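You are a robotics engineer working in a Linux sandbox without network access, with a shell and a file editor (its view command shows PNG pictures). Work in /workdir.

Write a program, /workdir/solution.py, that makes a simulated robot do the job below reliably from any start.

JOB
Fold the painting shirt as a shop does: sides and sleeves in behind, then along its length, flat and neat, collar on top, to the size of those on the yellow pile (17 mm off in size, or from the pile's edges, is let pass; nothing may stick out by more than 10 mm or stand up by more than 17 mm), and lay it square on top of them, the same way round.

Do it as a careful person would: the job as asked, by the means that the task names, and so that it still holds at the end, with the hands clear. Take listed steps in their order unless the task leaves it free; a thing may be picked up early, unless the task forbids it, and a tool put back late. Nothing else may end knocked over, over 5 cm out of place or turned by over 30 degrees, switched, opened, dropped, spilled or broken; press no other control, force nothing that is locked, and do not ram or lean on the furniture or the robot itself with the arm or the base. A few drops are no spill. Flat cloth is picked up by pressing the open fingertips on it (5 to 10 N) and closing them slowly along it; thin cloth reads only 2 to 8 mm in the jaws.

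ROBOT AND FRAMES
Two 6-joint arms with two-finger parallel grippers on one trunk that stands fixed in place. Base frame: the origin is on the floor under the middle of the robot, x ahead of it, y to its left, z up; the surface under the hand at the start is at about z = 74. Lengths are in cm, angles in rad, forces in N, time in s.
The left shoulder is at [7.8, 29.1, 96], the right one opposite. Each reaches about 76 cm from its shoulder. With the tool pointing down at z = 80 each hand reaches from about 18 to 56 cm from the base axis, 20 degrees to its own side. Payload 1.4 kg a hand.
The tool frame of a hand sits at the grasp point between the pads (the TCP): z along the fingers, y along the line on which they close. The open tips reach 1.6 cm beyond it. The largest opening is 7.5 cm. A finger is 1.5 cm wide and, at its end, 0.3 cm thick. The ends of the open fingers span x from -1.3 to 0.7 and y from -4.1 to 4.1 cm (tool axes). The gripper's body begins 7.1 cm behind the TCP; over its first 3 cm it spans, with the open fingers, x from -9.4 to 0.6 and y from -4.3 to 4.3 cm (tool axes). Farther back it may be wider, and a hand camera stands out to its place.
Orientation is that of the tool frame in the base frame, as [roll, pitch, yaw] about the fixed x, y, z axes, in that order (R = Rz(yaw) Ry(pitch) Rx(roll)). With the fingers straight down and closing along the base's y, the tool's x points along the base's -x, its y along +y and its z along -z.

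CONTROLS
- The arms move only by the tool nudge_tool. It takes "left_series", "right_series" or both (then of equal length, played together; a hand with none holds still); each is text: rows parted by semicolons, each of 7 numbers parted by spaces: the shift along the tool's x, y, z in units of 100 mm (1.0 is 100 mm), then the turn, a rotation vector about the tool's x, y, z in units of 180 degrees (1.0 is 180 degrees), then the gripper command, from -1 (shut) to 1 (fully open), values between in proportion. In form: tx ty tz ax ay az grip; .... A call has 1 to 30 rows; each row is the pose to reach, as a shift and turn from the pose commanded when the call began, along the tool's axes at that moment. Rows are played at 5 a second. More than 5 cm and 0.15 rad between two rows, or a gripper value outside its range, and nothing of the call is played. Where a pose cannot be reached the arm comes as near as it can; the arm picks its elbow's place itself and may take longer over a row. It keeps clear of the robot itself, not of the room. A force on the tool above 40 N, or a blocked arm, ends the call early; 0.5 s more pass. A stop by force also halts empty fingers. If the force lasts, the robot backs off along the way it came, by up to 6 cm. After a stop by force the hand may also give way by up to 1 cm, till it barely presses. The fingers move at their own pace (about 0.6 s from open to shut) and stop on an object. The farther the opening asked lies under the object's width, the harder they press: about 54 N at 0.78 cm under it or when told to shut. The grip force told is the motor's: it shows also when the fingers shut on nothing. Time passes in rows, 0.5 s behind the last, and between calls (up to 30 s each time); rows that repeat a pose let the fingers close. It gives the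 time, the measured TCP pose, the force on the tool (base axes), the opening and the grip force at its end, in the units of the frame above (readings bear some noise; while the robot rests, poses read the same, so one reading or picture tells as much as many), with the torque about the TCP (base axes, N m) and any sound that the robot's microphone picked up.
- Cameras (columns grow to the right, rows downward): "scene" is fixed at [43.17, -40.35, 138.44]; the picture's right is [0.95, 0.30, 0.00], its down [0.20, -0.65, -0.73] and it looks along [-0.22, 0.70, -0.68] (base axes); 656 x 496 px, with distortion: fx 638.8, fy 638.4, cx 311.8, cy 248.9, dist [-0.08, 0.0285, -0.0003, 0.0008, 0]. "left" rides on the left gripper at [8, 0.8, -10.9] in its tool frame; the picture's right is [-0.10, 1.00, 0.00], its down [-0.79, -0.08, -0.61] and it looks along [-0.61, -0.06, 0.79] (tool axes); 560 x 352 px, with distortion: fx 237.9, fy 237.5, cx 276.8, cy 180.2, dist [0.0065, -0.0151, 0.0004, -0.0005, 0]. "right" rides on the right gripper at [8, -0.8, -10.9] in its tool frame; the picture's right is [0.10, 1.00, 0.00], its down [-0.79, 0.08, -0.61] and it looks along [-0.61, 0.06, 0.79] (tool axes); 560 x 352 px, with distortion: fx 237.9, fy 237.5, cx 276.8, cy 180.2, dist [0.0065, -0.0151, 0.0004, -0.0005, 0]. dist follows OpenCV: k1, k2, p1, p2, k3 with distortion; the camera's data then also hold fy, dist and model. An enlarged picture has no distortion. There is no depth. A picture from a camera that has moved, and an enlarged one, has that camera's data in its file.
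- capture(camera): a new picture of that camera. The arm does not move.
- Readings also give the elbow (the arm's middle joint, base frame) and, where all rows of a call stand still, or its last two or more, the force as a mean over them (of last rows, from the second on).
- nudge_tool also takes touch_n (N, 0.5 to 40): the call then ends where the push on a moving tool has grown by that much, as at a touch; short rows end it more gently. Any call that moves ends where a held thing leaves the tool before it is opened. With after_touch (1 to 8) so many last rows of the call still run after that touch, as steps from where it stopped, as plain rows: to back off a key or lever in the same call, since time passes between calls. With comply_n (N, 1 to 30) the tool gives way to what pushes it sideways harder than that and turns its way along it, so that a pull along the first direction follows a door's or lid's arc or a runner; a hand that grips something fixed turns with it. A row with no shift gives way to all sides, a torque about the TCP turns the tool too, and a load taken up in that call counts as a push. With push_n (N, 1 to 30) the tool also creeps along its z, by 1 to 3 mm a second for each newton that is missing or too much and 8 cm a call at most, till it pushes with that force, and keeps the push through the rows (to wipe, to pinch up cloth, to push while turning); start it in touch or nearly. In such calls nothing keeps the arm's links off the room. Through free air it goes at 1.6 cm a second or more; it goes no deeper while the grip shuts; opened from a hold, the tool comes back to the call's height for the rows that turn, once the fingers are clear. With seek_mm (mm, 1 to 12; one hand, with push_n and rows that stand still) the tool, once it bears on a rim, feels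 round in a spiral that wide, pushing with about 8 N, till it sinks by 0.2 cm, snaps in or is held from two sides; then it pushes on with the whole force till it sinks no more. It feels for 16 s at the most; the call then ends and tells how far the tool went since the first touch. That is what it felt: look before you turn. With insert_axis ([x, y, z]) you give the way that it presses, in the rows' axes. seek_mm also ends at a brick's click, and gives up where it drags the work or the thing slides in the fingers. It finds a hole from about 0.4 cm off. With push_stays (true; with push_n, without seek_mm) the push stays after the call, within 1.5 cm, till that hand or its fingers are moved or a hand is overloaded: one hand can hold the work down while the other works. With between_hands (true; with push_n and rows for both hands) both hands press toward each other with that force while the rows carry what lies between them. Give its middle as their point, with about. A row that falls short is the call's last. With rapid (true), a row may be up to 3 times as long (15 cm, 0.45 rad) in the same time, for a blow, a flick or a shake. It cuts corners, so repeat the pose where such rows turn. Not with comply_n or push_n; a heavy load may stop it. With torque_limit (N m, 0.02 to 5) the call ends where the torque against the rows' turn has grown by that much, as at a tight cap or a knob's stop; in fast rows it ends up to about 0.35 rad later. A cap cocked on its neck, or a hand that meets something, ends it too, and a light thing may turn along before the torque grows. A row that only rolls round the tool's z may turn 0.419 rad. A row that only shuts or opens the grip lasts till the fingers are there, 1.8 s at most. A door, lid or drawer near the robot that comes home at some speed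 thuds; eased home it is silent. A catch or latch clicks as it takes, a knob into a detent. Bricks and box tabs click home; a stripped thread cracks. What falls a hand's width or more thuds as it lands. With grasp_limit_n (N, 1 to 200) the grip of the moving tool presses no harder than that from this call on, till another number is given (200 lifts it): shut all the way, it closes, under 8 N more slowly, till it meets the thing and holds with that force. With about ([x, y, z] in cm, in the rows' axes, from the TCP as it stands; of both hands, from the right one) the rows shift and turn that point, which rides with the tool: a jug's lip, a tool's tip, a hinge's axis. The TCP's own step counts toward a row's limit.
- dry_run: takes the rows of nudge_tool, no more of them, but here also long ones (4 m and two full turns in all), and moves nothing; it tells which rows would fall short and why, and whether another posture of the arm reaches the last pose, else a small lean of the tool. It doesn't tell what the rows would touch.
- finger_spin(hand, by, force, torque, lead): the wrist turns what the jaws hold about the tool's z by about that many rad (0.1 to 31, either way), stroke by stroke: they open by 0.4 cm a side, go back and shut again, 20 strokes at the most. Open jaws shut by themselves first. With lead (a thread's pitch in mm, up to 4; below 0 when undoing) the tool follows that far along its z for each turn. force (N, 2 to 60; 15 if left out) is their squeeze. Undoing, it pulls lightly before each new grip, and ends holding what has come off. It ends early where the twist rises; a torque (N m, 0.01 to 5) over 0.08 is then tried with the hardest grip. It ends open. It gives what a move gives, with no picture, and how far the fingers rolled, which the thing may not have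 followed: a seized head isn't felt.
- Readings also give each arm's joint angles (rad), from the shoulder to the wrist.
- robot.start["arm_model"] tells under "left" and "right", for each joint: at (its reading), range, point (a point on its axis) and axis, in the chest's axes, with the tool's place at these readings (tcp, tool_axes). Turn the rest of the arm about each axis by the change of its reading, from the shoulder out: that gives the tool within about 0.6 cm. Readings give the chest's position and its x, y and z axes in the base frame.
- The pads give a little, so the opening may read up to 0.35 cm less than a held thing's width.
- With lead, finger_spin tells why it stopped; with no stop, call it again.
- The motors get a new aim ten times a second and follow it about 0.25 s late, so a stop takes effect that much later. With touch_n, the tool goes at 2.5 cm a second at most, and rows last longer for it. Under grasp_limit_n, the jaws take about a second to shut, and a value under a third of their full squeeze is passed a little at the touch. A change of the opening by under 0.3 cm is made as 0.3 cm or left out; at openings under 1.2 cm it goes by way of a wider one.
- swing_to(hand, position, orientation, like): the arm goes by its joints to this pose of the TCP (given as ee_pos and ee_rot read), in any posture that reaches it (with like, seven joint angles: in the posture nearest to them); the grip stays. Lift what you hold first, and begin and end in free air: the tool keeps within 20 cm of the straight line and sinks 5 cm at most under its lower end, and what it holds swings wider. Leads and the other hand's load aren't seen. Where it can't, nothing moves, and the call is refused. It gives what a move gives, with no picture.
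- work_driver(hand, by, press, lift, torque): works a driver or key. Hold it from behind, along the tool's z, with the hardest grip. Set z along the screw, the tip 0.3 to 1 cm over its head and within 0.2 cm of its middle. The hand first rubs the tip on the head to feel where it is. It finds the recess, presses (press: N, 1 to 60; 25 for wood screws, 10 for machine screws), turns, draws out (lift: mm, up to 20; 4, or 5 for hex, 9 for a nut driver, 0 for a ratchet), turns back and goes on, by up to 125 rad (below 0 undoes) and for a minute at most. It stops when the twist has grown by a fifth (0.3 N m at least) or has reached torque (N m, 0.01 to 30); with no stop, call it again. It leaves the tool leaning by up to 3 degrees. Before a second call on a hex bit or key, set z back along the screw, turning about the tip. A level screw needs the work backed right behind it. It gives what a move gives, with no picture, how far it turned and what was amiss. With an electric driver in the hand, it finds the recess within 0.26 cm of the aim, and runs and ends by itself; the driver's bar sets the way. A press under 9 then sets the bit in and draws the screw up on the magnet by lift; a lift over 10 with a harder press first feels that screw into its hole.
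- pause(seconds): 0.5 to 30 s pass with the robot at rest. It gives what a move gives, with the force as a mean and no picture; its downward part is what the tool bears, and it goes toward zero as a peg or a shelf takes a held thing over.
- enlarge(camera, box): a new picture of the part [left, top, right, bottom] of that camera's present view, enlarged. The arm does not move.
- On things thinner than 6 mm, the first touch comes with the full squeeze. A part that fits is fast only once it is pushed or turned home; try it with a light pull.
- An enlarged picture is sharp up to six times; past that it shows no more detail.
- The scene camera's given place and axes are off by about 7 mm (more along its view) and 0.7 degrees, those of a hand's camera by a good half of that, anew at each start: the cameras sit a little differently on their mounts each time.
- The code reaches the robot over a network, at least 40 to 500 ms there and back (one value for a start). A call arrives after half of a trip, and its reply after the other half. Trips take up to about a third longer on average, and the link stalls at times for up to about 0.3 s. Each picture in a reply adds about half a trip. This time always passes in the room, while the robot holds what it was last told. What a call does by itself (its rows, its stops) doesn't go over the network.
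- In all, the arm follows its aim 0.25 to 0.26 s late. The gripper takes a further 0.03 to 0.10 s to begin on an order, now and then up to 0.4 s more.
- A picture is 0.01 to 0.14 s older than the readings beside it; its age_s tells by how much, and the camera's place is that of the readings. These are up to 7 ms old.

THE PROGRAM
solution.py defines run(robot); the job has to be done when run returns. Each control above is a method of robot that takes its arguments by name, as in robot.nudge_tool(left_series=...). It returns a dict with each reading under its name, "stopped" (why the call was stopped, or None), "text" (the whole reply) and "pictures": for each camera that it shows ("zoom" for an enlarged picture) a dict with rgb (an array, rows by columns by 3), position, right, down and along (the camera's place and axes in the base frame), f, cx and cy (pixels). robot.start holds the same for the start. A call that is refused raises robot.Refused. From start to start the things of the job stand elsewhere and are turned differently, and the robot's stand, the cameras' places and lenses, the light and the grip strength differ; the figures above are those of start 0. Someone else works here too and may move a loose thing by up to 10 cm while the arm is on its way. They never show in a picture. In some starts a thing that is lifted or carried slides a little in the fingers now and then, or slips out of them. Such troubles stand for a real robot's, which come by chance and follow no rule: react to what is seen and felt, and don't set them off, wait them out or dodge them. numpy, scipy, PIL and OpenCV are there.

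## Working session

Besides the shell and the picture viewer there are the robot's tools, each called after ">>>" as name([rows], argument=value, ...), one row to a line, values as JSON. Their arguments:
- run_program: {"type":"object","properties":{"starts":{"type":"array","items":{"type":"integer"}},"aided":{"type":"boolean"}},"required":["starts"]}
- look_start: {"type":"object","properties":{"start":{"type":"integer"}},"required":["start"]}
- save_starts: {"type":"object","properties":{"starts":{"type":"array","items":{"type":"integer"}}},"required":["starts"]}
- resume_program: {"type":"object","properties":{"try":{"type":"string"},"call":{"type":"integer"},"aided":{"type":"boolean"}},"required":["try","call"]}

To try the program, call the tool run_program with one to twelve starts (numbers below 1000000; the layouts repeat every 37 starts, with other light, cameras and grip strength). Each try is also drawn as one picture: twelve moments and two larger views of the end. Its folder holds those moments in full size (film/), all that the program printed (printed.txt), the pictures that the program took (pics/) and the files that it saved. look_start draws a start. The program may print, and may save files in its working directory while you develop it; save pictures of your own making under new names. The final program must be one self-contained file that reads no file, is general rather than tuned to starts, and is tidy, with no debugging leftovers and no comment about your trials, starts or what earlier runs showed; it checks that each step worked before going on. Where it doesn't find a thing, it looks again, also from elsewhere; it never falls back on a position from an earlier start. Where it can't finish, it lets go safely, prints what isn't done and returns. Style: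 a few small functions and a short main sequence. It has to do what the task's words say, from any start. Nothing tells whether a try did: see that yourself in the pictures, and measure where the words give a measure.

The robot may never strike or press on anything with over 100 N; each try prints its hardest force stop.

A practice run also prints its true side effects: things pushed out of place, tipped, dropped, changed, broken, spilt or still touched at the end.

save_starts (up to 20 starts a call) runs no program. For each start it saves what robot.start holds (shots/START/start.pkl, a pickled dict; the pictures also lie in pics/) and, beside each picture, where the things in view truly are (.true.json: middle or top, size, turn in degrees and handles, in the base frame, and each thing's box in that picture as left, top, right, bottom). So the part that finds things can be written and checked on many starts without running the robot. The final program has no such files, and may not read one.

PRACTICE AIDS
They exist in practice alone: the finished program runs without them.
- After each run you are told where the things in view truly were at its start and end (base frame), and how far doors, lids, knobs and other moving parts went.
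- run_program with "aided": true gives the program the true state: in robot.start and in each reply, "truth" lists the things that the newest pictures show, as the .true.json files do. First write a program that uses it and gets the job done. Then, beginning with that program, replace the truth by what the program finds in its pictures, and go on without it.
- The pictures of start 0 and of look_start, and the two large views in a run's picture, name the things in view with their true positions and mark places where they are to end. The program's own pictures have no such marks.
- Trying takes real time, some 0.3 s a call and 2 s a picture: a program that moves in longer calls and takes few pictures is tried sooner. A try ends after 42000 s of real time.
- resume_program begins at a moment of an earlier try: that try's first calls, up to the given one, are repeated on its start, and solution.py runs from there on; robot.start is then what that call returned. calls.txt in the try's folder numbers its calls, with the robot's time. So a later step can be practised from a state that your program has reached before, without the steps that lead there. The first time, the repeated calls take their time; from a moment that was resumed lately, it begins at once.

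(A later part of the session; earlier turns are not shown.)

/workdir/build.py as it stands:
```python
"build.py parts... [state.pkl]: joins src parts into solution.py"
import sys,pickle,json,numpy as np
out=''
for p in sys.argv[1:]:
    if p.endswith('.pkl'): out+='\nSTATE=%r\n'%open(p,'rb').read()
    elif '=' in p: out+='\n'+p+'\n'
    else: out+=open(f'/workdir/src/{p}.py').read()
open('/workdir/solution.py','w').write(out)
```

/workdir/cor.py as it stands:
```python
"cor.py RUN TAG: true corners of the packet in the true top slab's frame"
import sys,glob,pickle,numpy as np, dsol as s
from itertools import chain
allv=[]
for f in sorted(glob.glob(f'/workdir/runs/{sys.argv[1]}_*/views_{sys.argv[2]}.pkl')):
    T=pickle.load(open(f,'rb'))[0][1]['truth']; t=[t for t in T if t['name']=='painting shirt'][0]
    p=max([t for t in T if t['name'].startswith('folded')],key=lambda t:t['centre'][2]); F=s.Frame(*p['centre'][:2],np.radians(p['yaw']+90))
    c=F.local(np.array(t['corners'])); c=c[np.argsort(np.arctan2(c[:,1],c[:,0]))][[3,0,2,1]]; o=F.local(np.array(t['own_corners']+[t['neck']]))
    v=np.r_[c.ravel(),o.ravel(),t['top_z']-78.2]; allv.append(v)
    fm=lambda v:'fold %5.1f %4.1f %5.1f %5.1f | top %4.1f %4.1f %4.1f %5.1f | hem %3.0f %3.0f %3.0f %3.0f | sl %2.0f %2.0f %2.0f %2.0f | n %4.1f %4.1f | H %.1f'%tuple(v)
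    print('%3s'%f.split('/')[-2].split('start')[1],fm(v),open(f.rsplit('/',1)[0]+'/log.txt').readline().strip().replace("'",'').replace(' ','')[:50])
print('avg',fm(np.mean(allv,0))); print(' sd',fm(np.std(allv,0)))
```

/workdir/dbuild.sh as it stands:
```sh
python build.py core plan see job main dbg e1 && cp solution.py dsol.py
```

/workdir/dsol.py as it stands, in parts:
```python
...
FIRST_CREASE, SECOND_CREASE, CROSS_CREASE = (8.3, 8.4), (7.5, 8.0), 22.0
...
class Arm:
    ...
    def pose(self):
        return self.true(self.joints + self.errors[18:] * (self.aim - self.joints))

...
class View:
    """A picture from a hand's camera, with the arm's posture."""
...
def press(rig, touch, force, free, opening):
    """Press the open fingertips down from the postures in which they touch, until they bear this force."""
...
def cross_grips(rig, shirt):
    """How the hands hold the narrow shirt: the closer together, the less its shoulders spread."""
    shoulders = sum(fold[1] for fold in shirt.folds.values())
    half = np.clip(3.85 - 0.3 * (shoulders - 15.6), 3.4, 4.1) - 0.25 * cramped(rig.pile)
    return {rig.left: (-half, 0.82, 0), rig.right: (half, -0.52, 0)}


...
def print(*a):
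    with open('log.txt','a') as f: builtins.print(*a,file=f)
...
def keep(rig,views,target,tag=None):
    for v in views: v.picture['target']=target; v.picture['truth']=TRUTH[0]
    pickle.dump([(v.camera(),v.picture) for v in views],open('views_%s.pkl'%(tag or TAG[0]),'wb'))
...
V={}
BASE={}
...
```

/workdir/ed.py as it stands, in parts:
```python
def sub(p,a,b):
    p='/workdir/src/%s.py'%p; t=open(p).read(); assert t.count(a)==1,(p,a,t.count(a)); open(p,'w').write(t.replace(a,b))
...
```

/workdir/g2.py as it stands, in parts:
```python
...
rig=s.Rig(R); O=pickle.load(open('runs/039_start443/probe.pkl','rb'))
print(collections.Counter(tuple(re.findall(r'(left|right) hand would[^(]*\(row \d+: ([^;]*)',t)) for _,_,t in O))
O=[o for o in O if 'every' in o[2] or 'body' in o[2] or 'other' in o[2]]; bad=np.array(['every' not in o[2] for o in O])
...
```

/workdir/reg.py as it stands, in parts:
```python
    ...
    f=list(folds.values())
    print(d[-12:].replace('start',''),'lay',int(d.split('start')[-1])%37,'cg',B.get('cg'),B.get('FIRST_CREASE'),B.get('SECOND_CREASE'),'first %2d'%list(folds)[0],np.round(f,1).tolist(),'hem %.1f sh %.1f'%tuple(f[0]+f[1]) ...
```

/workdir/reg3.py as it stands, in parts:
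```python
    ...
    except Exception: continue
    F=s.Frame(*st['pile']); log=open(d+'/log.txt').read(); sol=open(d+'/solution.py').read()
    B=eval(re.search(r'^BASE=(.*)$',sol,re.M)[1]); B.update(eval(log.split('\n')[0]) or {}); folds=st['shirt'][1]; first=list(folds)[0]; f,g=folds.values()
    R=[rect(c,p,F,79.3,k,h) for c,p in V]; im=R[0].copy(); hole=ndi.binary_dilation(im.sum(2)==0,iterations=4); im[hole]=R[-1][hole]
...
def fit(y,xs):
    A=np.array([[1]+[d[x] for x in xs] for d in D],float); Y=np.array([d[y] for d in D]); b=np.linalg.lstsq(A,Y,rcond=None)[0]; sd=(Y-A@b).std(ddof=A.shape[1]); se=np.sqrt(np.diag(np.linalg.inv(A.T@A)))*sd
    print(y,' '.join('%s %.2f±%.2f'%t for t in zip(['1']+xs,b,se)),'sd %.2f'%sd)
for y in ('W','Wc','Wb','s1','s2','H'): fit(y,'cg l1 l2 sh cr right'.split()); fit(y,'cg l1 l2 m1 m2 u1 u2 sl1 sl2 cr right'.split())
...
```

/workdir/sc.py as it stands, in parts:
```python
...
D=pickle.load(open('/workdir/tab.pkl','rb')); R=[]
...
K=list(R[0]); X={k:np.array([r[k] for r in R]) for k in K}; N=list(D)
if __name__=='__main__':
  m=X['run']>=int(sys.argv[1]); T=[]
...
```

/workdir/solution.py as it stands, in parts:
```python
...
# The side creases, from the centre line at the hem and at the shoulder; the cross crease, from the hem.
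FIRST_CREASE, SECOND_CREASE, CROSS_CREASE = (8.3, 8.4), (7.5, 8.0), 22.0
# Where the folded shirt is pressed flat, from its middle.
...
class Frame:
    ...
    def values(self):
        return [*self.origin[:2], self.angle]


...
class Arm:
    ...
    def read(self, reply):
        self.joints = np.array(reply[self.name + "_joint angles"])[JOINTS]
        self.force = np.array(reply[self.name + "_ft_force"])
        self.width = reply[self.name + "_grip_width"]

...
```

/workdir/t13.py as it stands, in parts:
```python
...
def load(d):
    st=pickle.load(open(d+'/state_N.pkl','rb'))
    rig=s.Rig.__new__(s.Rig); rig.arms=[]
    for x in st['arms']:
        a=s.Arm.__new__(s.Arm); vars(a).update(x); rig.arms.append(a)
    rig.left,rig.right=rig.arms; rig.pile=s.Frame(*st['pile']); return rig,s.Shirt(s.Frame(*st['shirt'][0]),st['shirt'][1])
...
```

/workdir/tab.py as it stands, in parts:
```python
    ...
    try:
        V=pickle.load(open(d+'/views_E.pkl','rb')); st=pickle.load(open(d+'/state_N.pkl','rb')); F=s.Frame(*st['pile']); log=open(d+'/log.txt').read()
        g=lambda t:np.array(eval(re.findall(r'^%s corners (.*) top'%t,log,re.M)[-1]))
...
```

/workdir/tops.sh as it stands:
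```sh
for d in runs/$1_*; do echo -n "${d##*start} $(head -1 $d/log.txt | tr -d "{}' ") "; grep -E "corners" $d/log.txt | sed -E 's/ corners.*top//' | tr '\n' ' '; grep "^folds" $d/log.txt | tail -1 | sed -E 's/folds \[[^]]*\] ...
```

```bash
cd /workdir; cat > rg.py <<'P'
from sc import *
import re
E={k:[] for k in 'half yl yr xl xr zl zr fl fr px ang lay'.split()}
for n in N:
    dd='runs/%s/'%n.replace('_','_start'); log=open(dd+'log.txt').read(); m=re.findall(r'^half (\S+)',log,re.M); d=D[n]
    B=eval(re.search(r'^BASE=(.*)$',open(dd+'solution.py').read(),re.M)[1]); B.update(eval(d['var']) or {})
    sh=sum(f[1] for f in d['folds'].values()); h0=np.clip(3.85-.3*(sh-15.6),3.4,4.1)
    h=float(m[-1]) if m else h0+B['cg'] if n[:3]=='041' else h0-.25*np.clip((35.5-d['pile'][0])/6,0,1) if n>'044' else B.get('cg',4.0)
    s_=re.findall(r'^shut \S+ left \S+ \[(.*?)\] right \S+ \[(.*?)\]',log.split('N ends at')[-1],re.M)[0]; l,r=[np.array(x.split(),float) for x in s_]
    p=re.findall(r'^press left \S+ \S+ (\S+) right \S+ \S+ (\S+)',log,re.M)[-1]
    a=pickle.load(open(dd+'state_N.pkl','rb'))['shirt'][0][2]; u,v=np.array([np.cos(a),np.sin(a),0]),np.array([-np.sin(a),np.cos(a),0])
    for k,x in zip(E,(h,l@v,-r@v,l@u,r@u,l[2],r[2],float(p[0]),float(p[1]),d['pile'][0],d['pile'][2]-a,int(n[4:])%37)): E[k].append(x)
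X.update({k:np.array(v) for k,v in E.items()})
X['c1']=(X['c1s']+X['c1h'])/2; X['c2']=(X['c2s']+X['c2h'])/2; X['t']=X['c1s']-X['c1h']+X['c2s']-X['c2h']
def fit(m,F,ys=('W','hem')):
    F=F.split(); A=np.c_[np.array([X[k][m] for k in F]).T,X['run'][m][:,None]==np.unique(X['run'][m])]
    for y in ys:
        c,*_=np.linalg.lstsq(A,X[y][m],rcond=None); r=X[y][m]-A@c; se=np.sqrt(np.diag(np.linalg.pinv(A.T@A))*r.var())
        print(y,m.sum(),' '.join('%s %.2f±%.2f'%z for z in zip(F,c,se)),'res %.2f'%(r.std()))
    return r
if __name__=='__main__':
    for lo in (28,40): fit(X['run']>=lo,'c1 c2 t half yl yr xl xr zl zr fl fr px ang')
    m=X['run']>=40; print(*['%s %.2f±%.2f'%(k,X[k][m].mean(),X[k][m].std()) for k in E])
    r=fit(X['run']>0,'c1 c2 t half',('W',))
    print(*['%d:%.1f±%.1f(%d)'%(l,r[X['lay']==l].mean(),r[X['lay']==l].std(),(X['lay']==l).sum()) for l in np.unique(X['lay']) if (X['lay']==l).sum()>2])
P
python rg.py
```

```text
W 178 c1 0.59±0.10 c2 0.36±0.16 t 0.10±0.05 half 0.92±0.23 yl -0.55±0.59 yr 0.58±0.48 xl -0.73±0.34 xr -0.39±0.29 zl -0.18±0.79 zr 0.55±0.39 fl -0.00±0.04 fr 0.03±0.04 px 0.01±0.01 ang 1.17±0.45 res 0.63
hem 178 c1 0.54±0.31 c2 -0.12±0.49 t -0.92±0.16 half 1.40±0.69 yl -0.02±1.77 yr 0.80±1.47 xl 0.39±1.01 xr -0.73±0.89 zl -0.57±2.40 zr 0.88±1.17 fl 0.07±0.11 fr -0.11±0.12 px 0.01±0.03 ang 2.18±1.37 res 1.90
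W 84 c1 1.03±0.26 c2 0.75±0.28 t 0.06±0.13 half 1.91±1.06 yl -1.77±0.83 yr -0.33±0.59 xl -1.05±0.36 xr -0.84±0.34 zl -2.42±1.12 zr 0.60±0.47 fl -0.00±0.04 fr -0.09±0.05 px -0.00±0.02 ang 1.10±0.53 res 0.48
hem 84 c1 0.18±0.96 c2 -0.44±1.02 t -1.29±0.46 half -0.39±3.87 yl 1.12±3.03 yr -2.50±2.15 xl -1.52±1.31 xr -2.45±1.24 zl 0.88±4.09 zr -0.32±1.73 fl 0.15±0.16 fr -0.03±0.18 px 0.02±0.06 ang 2.35±1.93 res 1.76
half 3.84±0.19 yl -0.16±0.29 yr -0.24±0.33 xl -0.07±0.25 xr -0.21±0.27 zl 0.19±0.20 zr 0.05±0.37 fl 12.09±1.60 fr 11.34±1.30 px 34.28±4.53 ang -0.11±0.14 lay 11.87±9.28
W 178 c1 0.65±0.11 c2 0.50±0.16 t 0.11±0.06 half 0.93±0.24 res 0.68
2:0.7±0.5(3) 3:-0.1±0.7(6) 4:0.5±0.7(11) 5:-0.3±0.8(3) 6:-0.4±0.6(6) 7:-0.0±0.6(38) 8:-0.2±0.4(4) 9:-0.6±0.6(5) 10:-0.3±0.7(3) 11:0.4±0.6(9) 12:0.3±0.7(5) 14:-0.6±0.6(5) 15:0.5±0.6(3) 16:-0.5±0.3(3) 18:0.3±0.5(8) 20:-0.3±0.5(5) 21:0.1±0.6(6) 22:-0.2±0.4(7) 24:-0.1±0.2(3) 26:0.1±0.6(7) 28:-0.8±0.3(5) 30:-0.0±0.9(3) 33:-0.0±0.6(5) 35:0.2±0.6(3) 36:0.4±0.5(10)
```

```bash
cd /workdir; cat > rg2.py <<'P'
from rg import *
E={k:[] for k in 'Ah As T1 T2 Bh Bs'.split()}
for n in N:
    dd='runs/%s/'%n.replace('_','_start'); log=open(dd+'log.txt').read(); d=D[n]; sol=open(dd+'solution.py').read()
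    B=eval(re.search(r'^BASE=(.*)$',sol,re.M)[1]); B.update(eval(d['var']) or {}); c=eval(re.search(r'^FIRST_CREASE, .*= (.*)$',sol,re.M)[1])
    a=np.array(re.findall(r'^folds \[.*?\] \S+ \[-?1\] \[(.*?)\]',log,re.M)[-1].split(),float)
    for k,x in zip(E,(*a,np.mean(B.get('FIRST_CREASE',c[0])),np.mean(B.get('SECOND_CREASE',c[1])),0,0)): E[k].append(x)
X.update({k:np.array(v) for k,v in E.items()}); X['Am']=(X['Ah']+X['As'])/2; X['At']=X['As']-X['Ah']; X['waist']=X['c1']+X['c2']; X['asym']=X['c1']-X['c2']; X['x']=(X['xl']+X['xr'])/2; X['y']=(X['yl']+X['yr'])/2
X['bl']=np.array([D[n]['b'][1]-D[n]['eye'][1] for n in N]); X['br']=X['W']-X['bl']; X['w1']=np.where(X['f']==1,X['bl'],X['br']); X['w2']=X['W']-X['w1']
if __name__=='__main__':
    m=X['run']>=32
    print(*['%s %.2f±%.2f'%(k,X[k][m].mean(),X[k][m].std()) for k in 'Am At c1 c2 waist asym t x y w1 w2'.split()])
    fit(m,'Am At f',('c1','c2','waist','t','W','H'))
    fit(m,'waist asym t half x y ang f',('W','w1','w2','H','hem'))
    fit(m,'waist asym t half x g1 g2 B1b B2b B1a B2a',('W','w1','w2','H'))
P
python rg2.py
```

```text
Am 8.05±0.24 At 0.54±0.74 c1 8.28±0.65 c2 7.66±0.45 waist 15.95±0.51 asym 0.62±1.00 t -1.03±0.93 x -0.14±0.21 y -0.20±0.28 w1 10.05±0.76 w2 8.86±0.67
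c1 130 Am 0.54±0.31 At 0.08±0.09 f 0.08±0.09 res 0.62
c2 130 Am -0.10±0.19 At 0.01±0.06 f 0.13±0.06 res 0.39
waist 130 Am 0.44±0.23 At 0.08±0.07 f 0.21±0.07 res 0.47
t 130 Am 0.99±0.39 At 0.76±0.11 f -0.16±0.12 res 0.78
W 130 Am 0.03±0.36 At 0.02±0.11 f 0.06±0.11 res 0.73
H 130 Am 0.26±0.17 At 0.14±0.05 f -0.16±0.05 res 0.35
W 130 waist 0.46±0.15 asym 0.06±0.07 t -0.00±0.07 half 0.37±0.43 x -2.02±0.47 y -1.01±0.32 ang 1.23±0.47 f 0.05±0.09 res 0.60
w1 130 waist 0.39±0.15 asym 0.15±0.07 t 0.12±0.07 half 0.67±0.43 x -1.15±0.47 y -0.39±0.31 ang 0.12±0.46 f 0.24±0.09 res 0.59
w2 130 waist 0.07±0.14 asym -0.08±0.07 t -0.12±0.07 half -0.30±0.40 x -0.86±0.44 y -0.62±0.30 ang 1.11±0.44 f -0.19±0.08 res 0.56
H 130 waist -0.15±0.09 asym -0.00±0.04 t 0.03±0.04 half -0.29±0.25 x -0.15±0.28 y -0.07±0.19 ang -0.03±0.27 f -0.12±0.05 res 0.35
hem 130 waist -0.12±0.45 asym 0.42±0.21 t -0.88±0.22 half 1.39±1.30 x -2.24±1.42 y -1.44±0.96 ang 3.89±1.42 f -0.55±0.27 res 1.80
W 130 waist 0.39±0.16 asym 0.02±0.08 t 0.03±0.08 half 0.72±0.45 x -0.93±0.30 g1 0.12±0.69 g2 1.42±0.68 B1b -0.05±0.03 B2b 0.04±0.05 B1a 0.03±0.07 B2a -0.08±0.08 res 0.62
w1 130 waist 0.48±0.15 asym 0.11±0.07 t 0.17±0.07 half 0.97±0.42 x -0.56±0.28 g1 0.15±0.64 g2 -0.17±0.63 B1b -0.05±0.03 B2b 0.02±0.05 B1a 0.12±0.06 B2a -0.24±0.07 res 0.57
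w2 130 waist -0.10±0.14 asym -0.08±0.07 t -0.15±0.07 half -0.25±0.41 x -0.37±0.27 g1 -0.04±0.62 g2 1.58±0.62 B1b -0.00±0.02 B2b 0.02±0.04 B1a -0.09±0.06 B2a 0.16±0.07 res 0.56
H 130 waist -0.17±0.08 asym 0.00±0.04 t 0.06±0.04 half -0.24±0.24 x -0.27±0.16 g1 0.53±0.37 g2 -1.10±0.36 B1b -0.02±0.01 B2b -0.03±0.03 B1a 0.02±0.04 B2a -0.06±0.04 res 0.33
```

```bash
cd /workdir; cat ed.py; sed -n '/^def press/,/^def check_hold/p' src/plan.py
```

```text
def sub(p,a,b):
    p='/workdir/src/%s.py'%p; t=open(p).read(); assert t.count(a)==1,(p,a,t.count(a)); open(p,'w').write(t.replace(a,b))
def cut(p,a,z,b):
    p='/workdir/src/%s.py'%p; t=open(p).read(); i=t.index(a); j=t.index(z,i) if z else len(t); open(p,'w').write(t[:i]+b+t[j:])
def press(rig, touch, force, free, opening):
    """Press the open fingertips down from the postures in which they touch, until they bear this force."""
    push, rows = dict.fromkeys(touch, force), [touch]
    for _ in range(4):
        follow(rig, rows + [{arm: arm.pressing(touch[arm], push[arm]) for arm in touch}], opening)
        print('press', *['%s %.2f %.1f %.1f' % (a.name, push[a], a.pose()[0][2] - TABLE, a.force[2] - free[a]) for a in touch])  #DEBUG
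        short = {arm: force - (arm.force[2] - free[arm]) for arm in touch}
        if max(short.values()) < 2.5:
            break
        push, rows = {arm: push[arm] + max(short[arm], 0) for arm in touch}, []


def rehearse(rig, path):
    """Ask the robot whether this path keeps clear of its trunk; if not, later plans leave more room."""
    rows = {arm.name + "_series": rig.series(arm, [np.r_[postures[arm], 0] for postures in path[:30]])
            for arm in path[0]}
    if "robot's body" in rig.robot.dry_run(**rows)["text"]:
        rig.trunk_room += 1
        raise Failed("the hands would meet the trunk")


def pinch(rig, path, opening, force, thickness):
    """Where path begins, press the open fingertips on the cloth and close them, until they hold this much."""
    postures = path[0]
    poses = {arm: arm.true(joints) for arm, joints in postures.items()}
    approach(rig, poses, postures, opening)
    follow(rig, [shifted(postures, height * UP) for height in (4, 2.5)], opening)
    rehearse(rig, path)
    if disturbed(rig):
        raise Failed("something was moved")
    free = {arm: arm.force[2] for arm in postures}
    touch = {arm: arm.shifted(postures[arm], (poses[arm][0] - arm.pose()[0]) * [0.7, 0.7, 0] + 0.35 * UP)
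             for arm in postures}
    widths = np.r_[np.arange(opening, 0, -0.7)[1:], 0]
    for harder in (0, 2, 4):
        press(rig, touch, force + harder, free, opening)
        try:
            rig.play({arm: [(arm.shifted(arm.aim, UP * 0.03 * (i % 2)), width) for i, width in enumerate(widths, 1)]
                      for arm in touch})
        except Failed:
            continue
        print('shut', rig.t, *['%s %.2f %s' % (a.name, a.width, (a.pose()[0] - poses[a][0]).round(1)) for a in postures])  #DEBUG
        touch = {arm: joints for arm, joints in touch.items() if arm.width < thickness}
        if not touch:
            break
    check_hold(rig)


def check_hold(rig):
```

```bash
cd /workdir; python - <<'P'
from ed import *
sub('plan',"""        press(rig, touch, force + harder, free, opening)
""","""        print('above', *['%s %s' % (a.name, (a.pose()[0] - poses[a][0]).round(2)) for a in postures])  #DEBUG
        press(rig, touch, force + harder, free, opening)
        print('down', *['%s %s' % (a.name, (a.pose()[0] - poses[a][0]).round(2)) for a in postures])  #DEBUG
        if opening > 7 and not harder: keep(rig, [View(rig, a) for a in rig.arms], poses[rig.left][0], 'G')  #DEBUG
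""")
sub('job',"""    return {rig.left: (-half, 0.82, 0)""","""    half = V.get('cg', half)  #DEBUG
    return {rig.left: (-half, 0.82, 0)""")
sub('e1',"""BASE={}
VAR={}""","""BASE=dict(cg=3.9,FIRST_CREASE=(8.6,8.8),SECOND_CREASE=(8.0,8.5))
A_=dict(CROSS_CREASE=22.6); B_=dict(CROSS_CREASE=23.3)
VAR={11:A_,16:B_,22:A_,24:B_,9:A_,14:B_,15:A_,35:B_,4:A_,2:B_,36:A_,18:B_}""")
P
bash dbuild.sh; python -c "
print([1184+l for l in (11,16,22,24,9,14,15,35,4,2,36,18)], 1184%37, 1158%37)"
```

```text
[1195, 1200, 1206, 1208, 1193, 1198, 1199, 1219, 1188, 1186, 1220, 1202] 0 11
```

>>> run_program(starts=[1158,1163,1169,1134,1156,1161,1162,1145,1151,1149,1146,1165], aided=true)

```text
start 1158: the program ran to its end; ended at 266 s after 175 calls; force stops 0; side effects: none; picture: runs/054_start1158/film.png
truly, at the start (base frame, cm): painting shirt middle [46.8, 12.1, 74.2], its own corners (two of the hem, then the upper outer ends) [[21.6, 25.5, 74.2], [26.1, -7.5, 74.2], [61.6, -11.4, 74.3], [54.8, 38.6, 74.3]], the middle of its top edge [66.9, 14.8, 74.2], 100% lying open; folded painting shirt middle [49.5, -32.7, 77.1], turned -78.0 degrees; folded painting shirt middle [50.6, -31.5, 75.0], turned -81.0 degrees
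truly, at the end (base frame, cm): painting shirt middle [48.1, -32.8, 79.2], its own corners (two of the hem, then the upper outer ends) [[56.1, -26.4, 79.0], [56.0, -33.1, 78.7], [53.8, -27.9, 79.3], [54.4, -34.9, 79.2]], the middle of its top edge [59.3, -31.5, 78.3], 30% lying open; folded painting shirt middle [48.2, -32.4, 77.1], turned -80.0 degrees; folded painting shirt middle [49.3, -31.5, 75.0], turned -82.0 degrees

start 1163: the program ran to its end; ended at 300 s after 146 calls; force stops 0; side effects: none; picture: runs/054_start1163/film.png
truly, at the start (base frame, cm): painting shirt middle [46.9, 1.8, 74.2], its own corners (two of the hem, then the upper outer ends) [[22.3, 16.2, 74.2], [25.4, -16.9, 74.2], [60.7, -22.3, 74.3], [56.0, 28.0, 74.3]], the middle of its top edge [67.1, 3.7, 74.2], 100% lying open; folded painting shirt middle [31.0, -31.7, 77.1], turned -89.0 degrees; folded painting shirt middle [32.0, -31.4, 75.0], turned -92.0 degrees
truly, at the end (base frame, cm): painting shirt middle [29.4, -32.4, 79.4], its own corners (two of the hem, then the upper outer ends) [[39.9, -30.7, 78.6], [39.5, -33.5, 78.7], [32.5, -28.1, 79.6], [31.5, -39.4, 78.9]], the middle of its top edge [40.2, -32.3, 78.6], 24% lying open; folded painting shirt middle [31.0, -31.7, 77.1], turned -89.0 degrees; folded painting shirt middle [32.0, -31.4, 75.0], turned -92.0 degrees

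start 1169: the program ran to its end; ended at 271 s after 182 calls; force stops 0; side effects: none; picture: runs/054_start1169/film.png
truly, at the start (base frame, cm): painting shirt middle [45.9, 0.9, 74.2], its own corners (two of the hem, then the upper outer ends) [[20.2, 13.3, 74.2], [26.0, -19.5, 74.2], [61.6, -22.0, 74.3], [52.9, 27.8, 74.3]], the middle of its top edge [65.9, 4.4, 74.2], 100% lying open; folded painting shirt middle [32.9, -40.6, 77.1], turned -112.0 degrees; folded painting shirt middle [33.8, -40.2, 75.0], turned -115.0 degrees
truly, at the end (base frame, cm): painting shirt middle [32.6, -39.8, 79.3], its own corners (two of the hem, then the upper outer ends) [[43.6, -39.6, 78.5], [41.1, -47.4, 78.6], [37.4, -37.3, 79.7], [36.7, -42.1, 79.3]], the middle of its top edge [41.7, -44.8, 78.6], 28% lying open; folded painting shirt middle [33.5, -40.5, 77.1], turned -115.0 degrees; folded painting shirt middle [34.4, -40.2, 75.0], turned -115.0 degrees

start 1134: the program ran to its end; ended at 343 s after 170 calls; force stops 0; side effects: none; picture: runs/054_start1134/film.png
truly, at the start (base frame, cm): painting shirt middle [47.0, 6.8, 74.2], its own corners (two of the hem, then the upper outer ends) [[20.0, 16.0, 74.2], [29.7, -15.9, 74.2], [65.3, -14.0, 74.3], [50.6, 34.3, 74.3]], the middle of its top edge [66.4, 12.7, 74.2], 100% lying open; folded painting shirt middle [29.8, -37.6, 77.1], turned -81.0 degrees; folded painting shirt middle [30.9, -36.4, 75.0], turned -83.0 degrees
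truly, at the end (base frame, cm): painting shirt middle [27.8, -37.6, 79.4], its own corners (two of the hem, then the upper outer ends) [[37.4, -34.9, 78.5], [37.5, -38.2, 78.7], [30.3, -30.9, 79.6], [31.1, -43.4, 79.2]], the middle of its top edge [38.8, -36.5, 78.4], 26% lying open; folded painting shirt middle [29.7, -37.3, 77.1], turned -84.0 degrees; folded painting shirt middle [30.9, -36.6, 75.0], turned -85.0 degrees

start 1156: the program ran to its end; ended at 288 s after 187 calls; force stops 0; side effects: none; picture: runs/054_start1156/film.png
truly, at the start (base frame, cm): painting shirt middle [44.8, 6.6, 74.2], its own corners (two of the hem, then the upper outer ends) [[23.1, 25.0, 74.2], [20.4, -8.2, 74.2], [54.2, -19.5, 74.3], [58.3, 30.8, 74.3]], the middle of its top edge [65.0, 4.9, 74.2], 100% lying open; folded painting shirt middle [33.3, -33.6, 77.1], turned -81.0 degrees; folded painting shirt middle [34.4, -32.5, 75.0], turned -84.0 degrees
truly, at the end (base frame, cm): painting shirt middle [32.2, -33.5, 79.4], its own corners (two of the hem, then the upper outer ends) [[41.0, -30.9, 78.4], [40.5, -35.1, 78.7], [35.0, -28.3, 79.7], [34.9, -33.3, 78.7]], the middle of its top edge [42.9, -33.4, 78.3], 27% lying open; folded painting shirt middle [33.4, -33.2, 77.1], turned -84.0 degrees; folded painting shirt middle [34.6, -32.4, 75.0], turned -85.0 degrees

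start 1161: the program ran to its end; ended at 273 s after 182 calls; force stops 0; side effects: none; picture: runs/054_start1161/film.png
truly, at the start (base frame, cm): painting shirt middle [47.1, 0.0, 74.2], its own corners (two of the hem, then the upper outer ends) [[21.2, 11.9, 74.2], [27.6, -20.8, 74.2], [63.2, -22.5, 74.3], [53.5, 27.0, 74.3]], the middle of its top edge [67.0, 3.9, 74.2], 100% lying open; folded painting shirt middle [45.3, -45.6, 77.1], turned -114.0 degrees; folded painting shirt middle [46.2, -45.2, 75.0], turned -117.0 degrees
truly, at the end (base frame, cm): painting shirt middle [45.6, -45.8, 79.3], its own corners (two of the hem, then the upper outer ends) [[56.1, -46.7, 78.3], [54.8, -51.1, 78.6], [50.2, -43.0, 79.4], [45.2, -52.7, 79.0]], the middle of its top edge [54.7, -51.1, 79.0], 26% lying open; folded painting shirt middle [47.0, -46.1, 77.1], turned -115.0 degrees; folded painting shirt middle [47.8, -45.7, 75.0], turned -116.0 degrees

start 1162: the program ran to its end; ended at 227 s after 186 calls; force stops 0; side effects: none; picture: runs/054_start1162/film.png
truly, at the start (base frame, cm): painting shirt middle [46.0, -1.4, 74.2], its own corners (two of the hem, then the upper outer ends) [[21.8, 13.6, 74.2], [24.1, -19.6, 74.2], [59.2, -25.7, 74.3], [55.7, 24.6, 74.3]], the middle of its top edge [66.2, 0.1, 74.2], 100% lying open; folded painting shirt middle [46.9, -48.3, 77.1], turned -115.0 degrees; folded painting shirt middle [47.8, -47.8, 75.0], turned -118.0 degrees
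truly, at the end (base frame, cm): painting shirt middle [45.2, -46.9, 79.7], its own corners (two of the hem, then the upper outer ends) [[54.0, -50.9, 78.6], [52.5, -53.4, 79.2], [50.2, -44.0, 79.7], [47.0, -52.6, 79.4]], the middle of its top edge [54.7, -52.1, 78.6], 24% lying open; folded painting shirt middle [46.4, -47.3, 77.1], turned -117.0 degrees; folded painting shirt middle [47.1, -47.0, 75.0], turned -117.0 degrees

start 1145: the program ran to its end; ended at 276 s after 174 calls; force stops 0; side effects: none; picture: runs/054_start1145/film.png
truly, at the start (base frame, cm): painting shirt middle [52.8, 6.2, 74.2], its own corners (two of the hem, then the upper outer ends) [[26.0, 15.8, 74.2], [35.1, -16.2, 74.2], [70.7, -15.0, 74.3], [56.9, 33.6, 74.3]], the middle of its top edge [72.3, 11.7, 74.2], 100% lying open; folded painting shirt middle [39.8, -34.8, 77.1], turned -102.0 degrees; folded painting shirt middle [40.8, -35.0, 75.0], turned -105.0 degrees
truly, at the end (base frame, cm): painting shirt middle [39.3, -34.2, 79.4], its own corners (two of the hem, then the upper outer ends) [[50.6, -35.1, 78.6], [49.5, -39.5, 78.8], [41.3, -29.0, 79.5], [40.2, -40.4, 79.1]], the middle of its top edge [49.8, -34.7, 79.8], 25% lying open; folded painting shirt middle [40.9, -34.5, 77.1], turned -101.0 degrees; folded painting shirt middle [41.7, -35.1, 75.0], turned -103.0 degrees

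start 1151: the program ran to its end; ended at 258 s after 169 calls; force stops 0; side effects: none; picture: runs/054_start1151/film.png
truly, at the start (base frame, cm): painting shirt middle [51.6, 15.1, 74.2], its own corners (two of the hem, then the upper outer ends) [[28.1, 31.3, 74.2], [28.8, -2.0, 74.2], [63.6, -9.9, 74.3], [62.6, 40.6, 74.3]], the middle of its top edge [71.9, 15.5, 74.2], 100% lying open; folded painting shirt middle [38.6, -28.6, 77.1], turned -60.0 degrees; folded painting shirt middle [39.2, -28.1, 75.0], turned -62.0 degrees
truly, at the end (base frame, cm): painting shirt middle [36.8, -29.5, 79.3], its own corners (two of the hem, then the upper outer ends) [[43.9, -19.3, 78.7], [49.2, -30.3, 78.5], [37.0, -23.5, 79.2], [40.9, -31.9, 79.6]], the middle of its top edge [46.4, -25.8, 79.4], 27% lying open; folded painting shirt middle [37.6, -29.1, 77.1], turned -64.0 degrees; folded painting shirt middle [38.4, -28.7, 75.0], turned -64.0 degrees

start 1149: the program ran to its end; ended at 362 s after 178 calls; force stops 0; side effects: none; picture: runs/054_start1149/film.png
truly, at the start (base frame, cm): painting shirt middle [46.4, -3.0, 74.2], its own corners (two of the hem, then the upper outer ends) [[21.4, 10.7, 74.2], [25.5, -22.4, 74.2], [60.9, -26.7, 74.3], [54.7, 23.4, 74.3]], the middle of its top edge [66.5, -0.6, 74.2], 100% lying open; folded painting shirt middle [32.7, -49.2, 77.1], turned -85.0 degrees; folded painting shirt middle [33.9, -48.5, 75.0], turned -87.0 degrees
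truly, at the end (base frame, cm): painting shirt middle [31.0, -48.8, 79.2], its own corners (two of the hem, then the upper outer ends) [[40.9, -44.4, 78.6], [41.1, -51.4, 78.6], [34.9, -44.3, 79.8], [35.1, -51.0, 79.1]], the middle of its top edge [41.6, -49.9, 78.5], 28% lying open; folded painting shirt middle [32.8, -48.9, 77.1], turned -88.0 degrees; folded painting shirt middle [34.0, -48.3, 75.0], turned -88.0 degrees

start 1146: the program ran to its end; ended at 275 s after 176 calls; force stops 0; side effects: none; picture: runs/054_start1146/film.png
truly, at the start (base frame, cm): painting shirt middle [50.1, 7.1, 74.2], its own corners (two of the hem, then the upper outer ends) [[28.7, 26.0, 74.2], [25.4, -7.2, 74.2], [59.0, -19.1, 74.3], [63.9, 31.1, 74.3]], the middle of its top edge [70.3, 5.2, 74.2], 100% lying open; folded painting shirt middle [44.0, -39.5, 77.1], turned -64.0 degrees; folded painting shirt middle [44.7, -39.0, 75.0], turned -67.0 degrees
truly, at the end (base frame, cm): painting shirt middle [41.9, -40.8, 79.2], its own corners (two of the hem, then the upper outer ends) [[50.7, -33.3, 78.6], [53.0, -40.2, 78.6], [42.5, -34.6, 79.8], [47.9, -41.1, 78.9]], the middle of its top edge [51.4, -37.0, 78.5], 27% lying open; folded painting shirt middle [43.4, -39.7, 77.1], turned -68.0 degrees; folded painting shirt middle [44.4, -39.3, 75.0], turned -69.0 degrees

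start 1165: the program ran to its end; ended at 257 s after 172 calls; force stops 0; side effects: none; picture: runs/054_start1165/film.png
truly, at the start (base frame, cm): painting shirt middle [52.3, 10.9, 74.2], its own corners (two of the hem, then the upper outer ends) [[27.7, 25.3, 74.2], [30.8, -7.8, 74.2], [66.0, -13.2, 74.3], [61.4, 37.0, 74.3]], the middle of its top edge [72.5, 12.7, 74.2], 100% lying open; folded painting shirt middle [45.1, -35.5, 77.1], turned -97.0 degrees; folded painting shirt middle [46.1, -35.8, 75.0], turned -99.0 degrees
truly, at the end (base frame, cm): painting shirt middle [44.0, -35.3, 79.4], its own corners (two of the hem, then the upper outer ends) [[56.1, -31.4, 78.6], [54.2, -40.6, 78.8], [47.5, -28.9, 80.1], [46.2, -42.4, 79.2]], the middle of its top edge [54.9, -34.1, 79.0], 26% lying open; folded painting shirt middle [46.1, -34.7, 77.1], turned -94.0 degrees; folded painting shirt middle [46.9, -35.1, 75.0], turned -95.0 degrees
```

```bash
cd /workdir; cat > q.sh <<'P'
export OMP_NUM_THREADS=1
python fin.py $1 E 6 9; python cor.py $1 E | sed 's/CROSS_CREASE//'; python tab.py $1; python - $1 <<'Q'
import sys,pickle,numpy as np,re
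D=pickle.load(open('tab.pkl','rb'))
for n,d in D.items():
    if n[:3]==sys.argv[1]:
        log=open('runs/%s/log.txt'%n.replace('_','_start')).read(); f=list(d['folds'].values())
        print(n[4:],'f%2d'%list(d['folds'])[0],'c %.1f %.1f t %.1f'%(f[0].mean(),f[1].mean(),np.diff(f[0]+f[1])[0]),'W %.1f L %.1f'%(np.diff(d['b'])[0],np.diff(d['a'])[0]),d['grip'],*re.findall(r'^(?:Drawing|Not).*',log,re.M))
Q
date
P
bash q.sh 054; for d in runs/054_*; do sed -n '/^N ends/,$p' $d/log.txt | grep -E "^(above|down|shut)" | head -3 | sed -E 's/left|right//g; s/shut [0-9.]+//; s/ +/ /g' | tr '\n' ' '; echo; done
```

```text
1134 fold -11.4  8.0 -11.5  -8.1 | top  8.3  8.8  9.3  -8.0 | hem   8   2   8  -2 | sl  1  6  1 -6 | n  9.1 -0.2 | H 3.0 {:23.3}
1145 fold -10.6  8.0 -11.2  -8.2 | top  7.8  9.3  8.2  -8.8 | hem  10   1   9  -3 | sl -1  5  1 -6 | n  8.8  1.5 | H 3.0 {:23.3}
1146 fold -11.9  7.2 -11.2  -9.0 | top  6.5 10.0  8.8  -8.2 | hem   9   3   9  -4 | sl  1  5  4 -3 | n  8.5 -0.4 | H 2.9 {:22.6}
1149 fold -10.5  9.2 -11.7  -8.9 | top  7.8  9.6  7.4 -10.1 | hem   8   4   8  -3 | sl  2  4  2 -2 | n  8.8 -1.3 | H 3.1 {:23.3}
1151 fold -11.4  6.8 -10.0  -8.4 | top  8.6 10.4  8.1  -9.6 | hem  10   6  10  -6 | sl  2  5  2 -4 | n  9.4 -0.9 | H 2.9 {:22.6}
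1156 fold -10.2  8.8 -11.4  -8.1 | top  9.4  7.8  9.7  -9.1 | hem   8   1   7  -3 | sl  2  5  1 -0 | n  9.3 -1.2 | H 3.3 {:22.6}
1158 fold -10.5  8.4 -10.3  -8.8 | top  9.2  9.9 10.3 -10.9 | hem   9   5   8  -2 | sl  6  4  6 -3 | n 11.0 -0.9 | H 3.0 {:22.6}
1161 fold -10.5  7.5 -10.4  -8.6 | top  7.3  9.7  9.0  -9.4 | hem   8   3   9  -1 | sl  2  4  1 -7 | n  9.0 -1.4 | H 2.9 {:23.3}
1163 fold -10.8  7.7 -11.3  -8.1 | top  8.7  7.3  9.3  -8.5 | hem   9   1   8  -2 | sl  2  4  0 -8 | n  9.2 -0.8 | H 3.2 {:23.3}
1165 fold -11.1  7.2 -11.5  -8.6 | top  9.5  6.8  7.9  -8.5 | hem  10   4   9  -5 | sl  1  6  1 -8 | n  8.8  1.4 | H 3.0 {:23.3}
1169 fold -10.7  9.1  -9.6  -9.1 | top  6.7 10.7  9.5  -8.2 | hem   9   5  10  -3 | sl  2  5  4 -0 | n  9.1 -0.6 | H 2.9 {:22.6}
avg fold -10.9  8.0 -10.9  -8.6 | top  8.2  9.1  8.9  -9.0 | hem   9   3   9  -3 | sl  2  5  2 -4 | n  9.2 -0.4 | H 3.0
 sd fold   0.5  0.8   0.7   0.4 | top  1.0  1.2  0.8   0.9 | hem   1   2   1   1 | sl  2  1  2  3 | n  0.6  1.0 | H 0.1
189
1134 f 1 c 8.4 8.2 t -1.0 W 17.9 L 22.8 (0.7, 0.76)
1145 f 1 c 8.2 8.1 t -0.8 W 18.4 L 22.2 (0.64, 0.68)
1146 f 1 c 8.2 8.7 t -0.9 W 20.5 L 21.9 (0.63, 0.66)
1149 f 1 c 9.1 8.4 t -0.5 W 20.7 L 21.9 (0.68, 0.68) Not done: folding the shirt onto the pile; the shirt reaches too far over the pile's edges.
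1151 f-1 c 8.6 7.8 t -3.7 W 21.0 L 22.2 (0.88, 0.74) Not done: folding the shirt onto the pile; the shirt reaches too far over the pile's edges.
1156 f 1 c 8.8 7.9 t -1.2 W 18.5 L 22.0 (0.75, 0.7)
1158 f 1 c 10.1 7.3 t -1.1 W 21.0 L 23.4 (0.65, 0.7) Not done: folding the shirt onto the pile; the shirt reaches too far over the pile's edges.
1161 f 1 c 8.7 7.7 t 0.2 W 19.5 L 22.0 (0.64, 0.61)
1163 f 1 c 8.2 7.7 t 0.3 W 18.2 L 21.9 (0.73, 0.82)
1165 f 1 c 8.1 8.3 t -2.0 W 19.2 L 21.5 (0.71, 0.71)
1169 f 1 c 10.3 7.1 t 1.2 W 20.1 L 21.8 (0.67, 0.67)
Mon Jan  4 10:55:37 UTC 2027
above [-0.13 -0.07 2.66] [-0.18 0.09 2.68] down [-0.29 0.15 0.01] [-0.24 -0.21 -0.12]  0.70 [-0.2 0.1 -0. ] 0.76 [ 0.1 -0.1 -0.2] 
above [-0.14 -0.07 2.71] [0.08 0.1 2.41] down [-0.39 -0.04 0.04] [-0.52 -0.09 -0.1 ]  0.64 [-0.2 -0.2 0. ] 0.68 [-0.3 0. -0.2] 
above [-0.05 -0.01 2.59] [-0.15 -0.02 2.68] down [-0.41 -0.14 0.11] [-0.62 -0.05 -0.22]  0.63 [-0.2 -0.5 0.2] 0.66 [-0.4 0.5 0.1] 
above [-0.14 -0.06 2.87] [-0.21 -0.01 2.57] down [-0.23 0.06 0.34] [-0.49 -0.31 -0.22]  0.68 [-0.2 -0.1 0.2] 0.68 [-0.6 -0.2 -0.2] 
above [-0.12 0.02 2.68] [-0.3 -0.04 2.54] down [-0.42 0.14 -0.08] [-0.25 0.29 0.4 ]  0.88 [-0.2 0. -0.1] 0.74 [-0.2 0.5 0.4] 
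above [-0.3 -0.14 2.58] [-0.29 -0.05 2.85] down [-0.23 -0.22 0.29] [-0.33 0.27 0.34]  0.75 [ 0.1 -0.3 0.3] 0.70 [-0.2 0.4 0.3] 
above [-0.44 -0.06 2.62] [-0.37 -0.05 2.99] down [-0.22 -0.45 0.4 ] [-0.33 0.55 1.03]  0.65 [ 0.1 -0.6 0.5] 0.70 [-0.1 0.8 0.9] 
above [-0.2 -0.09 2.69] [-0.21 -0.01 2.63] down [-0.44 0.01 0.02] [-0.5 0.07 0.17]  0.64 [-0.3 -0.2 0.1] 0.61 [-0.2 0.4 0.2] 
above [-0.3 -0.04 2.66] [-0.32 0.01 2.73] down [-0.14 -0.29 0.34] [-0.27 0.29 0.48]  0.83 [ 0.1 -0.4 0.4] 0.79 [0. 0.6 0.6] 
above [ 0.02 -0.06 2.64] [-0.11 0.06 2.69] down [-0.56 0.2 -0.03] [-0.48 -0.2 0.2 ]  0.73 [-0.6 0.1 -0.1] 0.82 [-0.4 -0.1 0. ] 
above [-0.21 -0.01 2.53] [-0.27 -0.12 2.61] down [-0.34 -0.21 0.09] [0.04 0.39 0.3 ]  0.71 [-0. -0.4 0.2] 0.71 [0.5 0.7 0.4] 
above [-0.31 -0.1 2.68] [-0.31 0.02 2.8 ] down [-0.38 0.09 0.06] [-0.41 0.08 0.25]  0.67 [-0.2 -0.2 0.1] 0.67 [-0.3 0.3 0.2] 
```

View /workdir/pics/C.png

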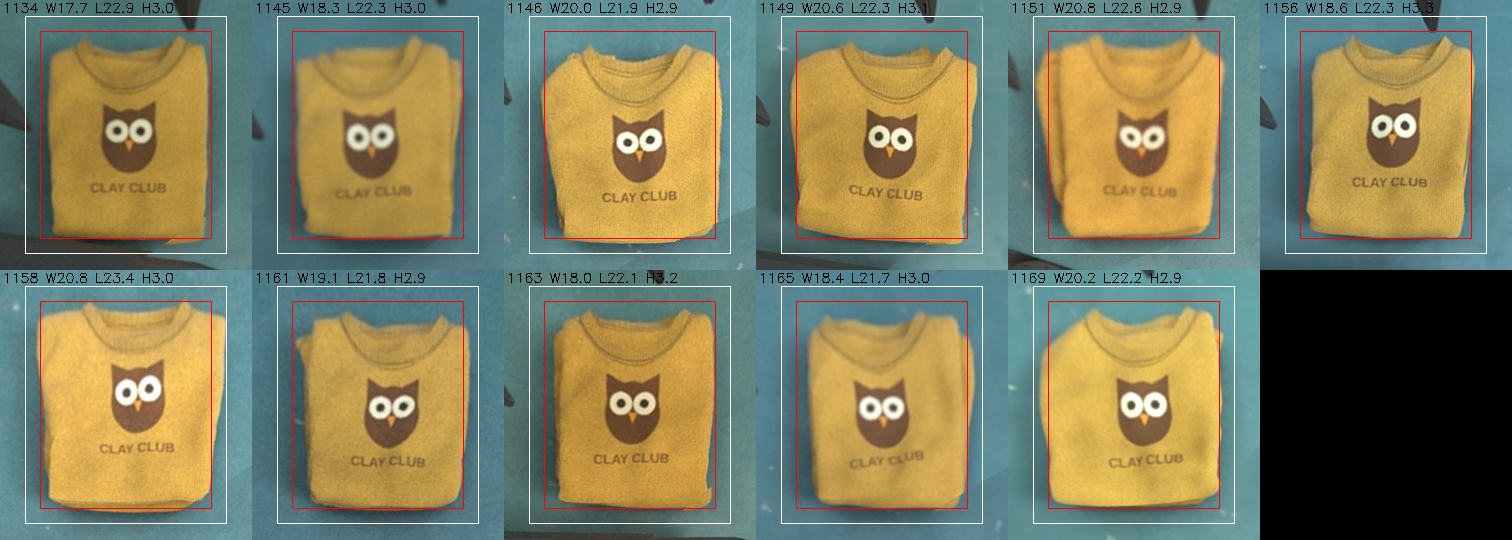

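```bash
cd /workdir; sed -n '/^B corners/,$p' runs/054_start1162/log.txt | cut -c1-420; tail -32 runs/054_start1162/calls.txt | tr '\n' ';'; ls runs/054_start1162/film
```

```text
B corners [[0.3, 2.5], [0.7, -0.5], [34.8, 3.5], [33.0, -5.5], [43.0, 0.0]] top 76.5
pile N (46.7 -48.6 -25) miss 0.14 err (-0.1 -0.4 0) lower (0.6 0.8 -3)
push to (51.2 -21.0 6)
plan 1 0.0 0.2 33 0.2 gap False
changed 0
pz 1.0 -1
pz 0.9 -0
pz 0.9 -0
pz 0.9 -1
pz 0.9 1
pz 0.9 -0
pz 0.9 0
pz 0.9 2
pz 0.9 0
pz 1.1 2
pz 13.8 -2
pile N (50.9 -22.0 8) miss 0.21 err (-0.2 -0.2 0) lower (1.1 0.9 0)
N ends at 145.1
plan 1 0.4 0.4 0 0.3 gap 7.5
plan 1 0.5 0.5 0 0.2 gap 5.6
changed 0
above left [-0.3  -0.04  2.66] right [-0.32  0.01  2.73]
press left 10.00 0.3 12.0 right 10.00 0.5 11.4
down left [-0.14 -0.29  0.34] right [-0.27  0.29  0.48]
STOP stopped in row 8 (left hand): the held thing left the tool; the commanded pose is now the  [(1.69, [-0.5, 1.0, 3.8]), (1.69, [-0.6, -1.1, 2.8])]
shut 169.3 left 0.83 [ 0.1 -0.4  0.4] right 0.79 [0.  0.6 0.6]
held [(0.79, [0.1, -0.4, -0.1]), (0.76, [-0.1, 0.3, 0.3])]
owl [-0.2 -0.2  1.5]
owl [ 0.7 -0.1  1.5]
STOP out of reach [(7.49, [0.8, -0.4, -1.3])]
Not done: folding the shirt onto the pile; a move ended early: out of reach.
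C corners [[8.5, 0.6], [8.3, -2.3], [2.1, 5.0], [3.0, -4.2], [9.6, -0.2]] top 82.7
push to (46.7 -48.6 -25)
plan 1 0.1 0.3 32 0.3 gap False
changed 13585
Drawing back: something was moved
pile D (50.0 -23.0 4) miss inf err (-1.2 -1.1 -4) lower (1.1 0.9 0)
pile D (50.4 -22.3 9) miss 0.36 err (-0.7 -0.5 1) lower (1.1 0.9 0)
pile D (50.9 -22.3 7) miss 0.39 err (-0.2 -0.6 -1) lower (1.1 0.9 0)
push to (46.7 -48.6 -25)
plan 1 0.1 0.3 32 0.3 gap False
changed 0
pz 1.0 -3
pz 0.9 -3
pz 0.8 -3
pz 0.9 -4
pz 0.9 -3
pz 0.9 -3
pz 0.9 -2
pz 0.9 -2
pz 1.0 -0
pz 6.0 -4
pz 14.1 -0
pile D (45.5 -47.7 -28) miss 0.39 err (-0.6 -0.8 -1) lower (0.5 0.6 0)
real 1322.9706902503967
155 198.1 s capture;156 199.3 s swing_to;157 199.4 s capture;158 200.4 s swing_to;159 200.5 s capture;160 202.0 s swing_to;161 202.0 s capture;162 203.3 s swing_to;163 203.3 s capture;164 204.6 s swing_to;165 204.7 s capture;166 206.7 s swing_to;167 208.1 s nudge_tool;168 208.2 s capture;169 209.4 s nudge_tool;170 210.6 s nudge_tool;171 211.8 s nudge_tool;172 213.0 s nudge_tool;173 214.2 s nudge_tool;174 215.4 s nudge_tool;175 216.6 s nudge_tool;176 217.7 s nudge_tool;177 218.9 s nudge_tool;178 220.3 s nudge_tool;179 221.5 s nudge_tool;180 223.1 s swing_to;181 224.3 s swing_to;182 224.3 s capture;183 225.6 s swing_to;184 225.7 s capture;185 226.9 s swing_to;186 227.0 s capture;00_0s.png
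01_16s.png
02_34s.png
03_51s.png
04_74s.png
05_91s.png
06_114s.png
07_126s.png
08_152s.png
09_188s.png
10_208s.png
11_227s.png
```

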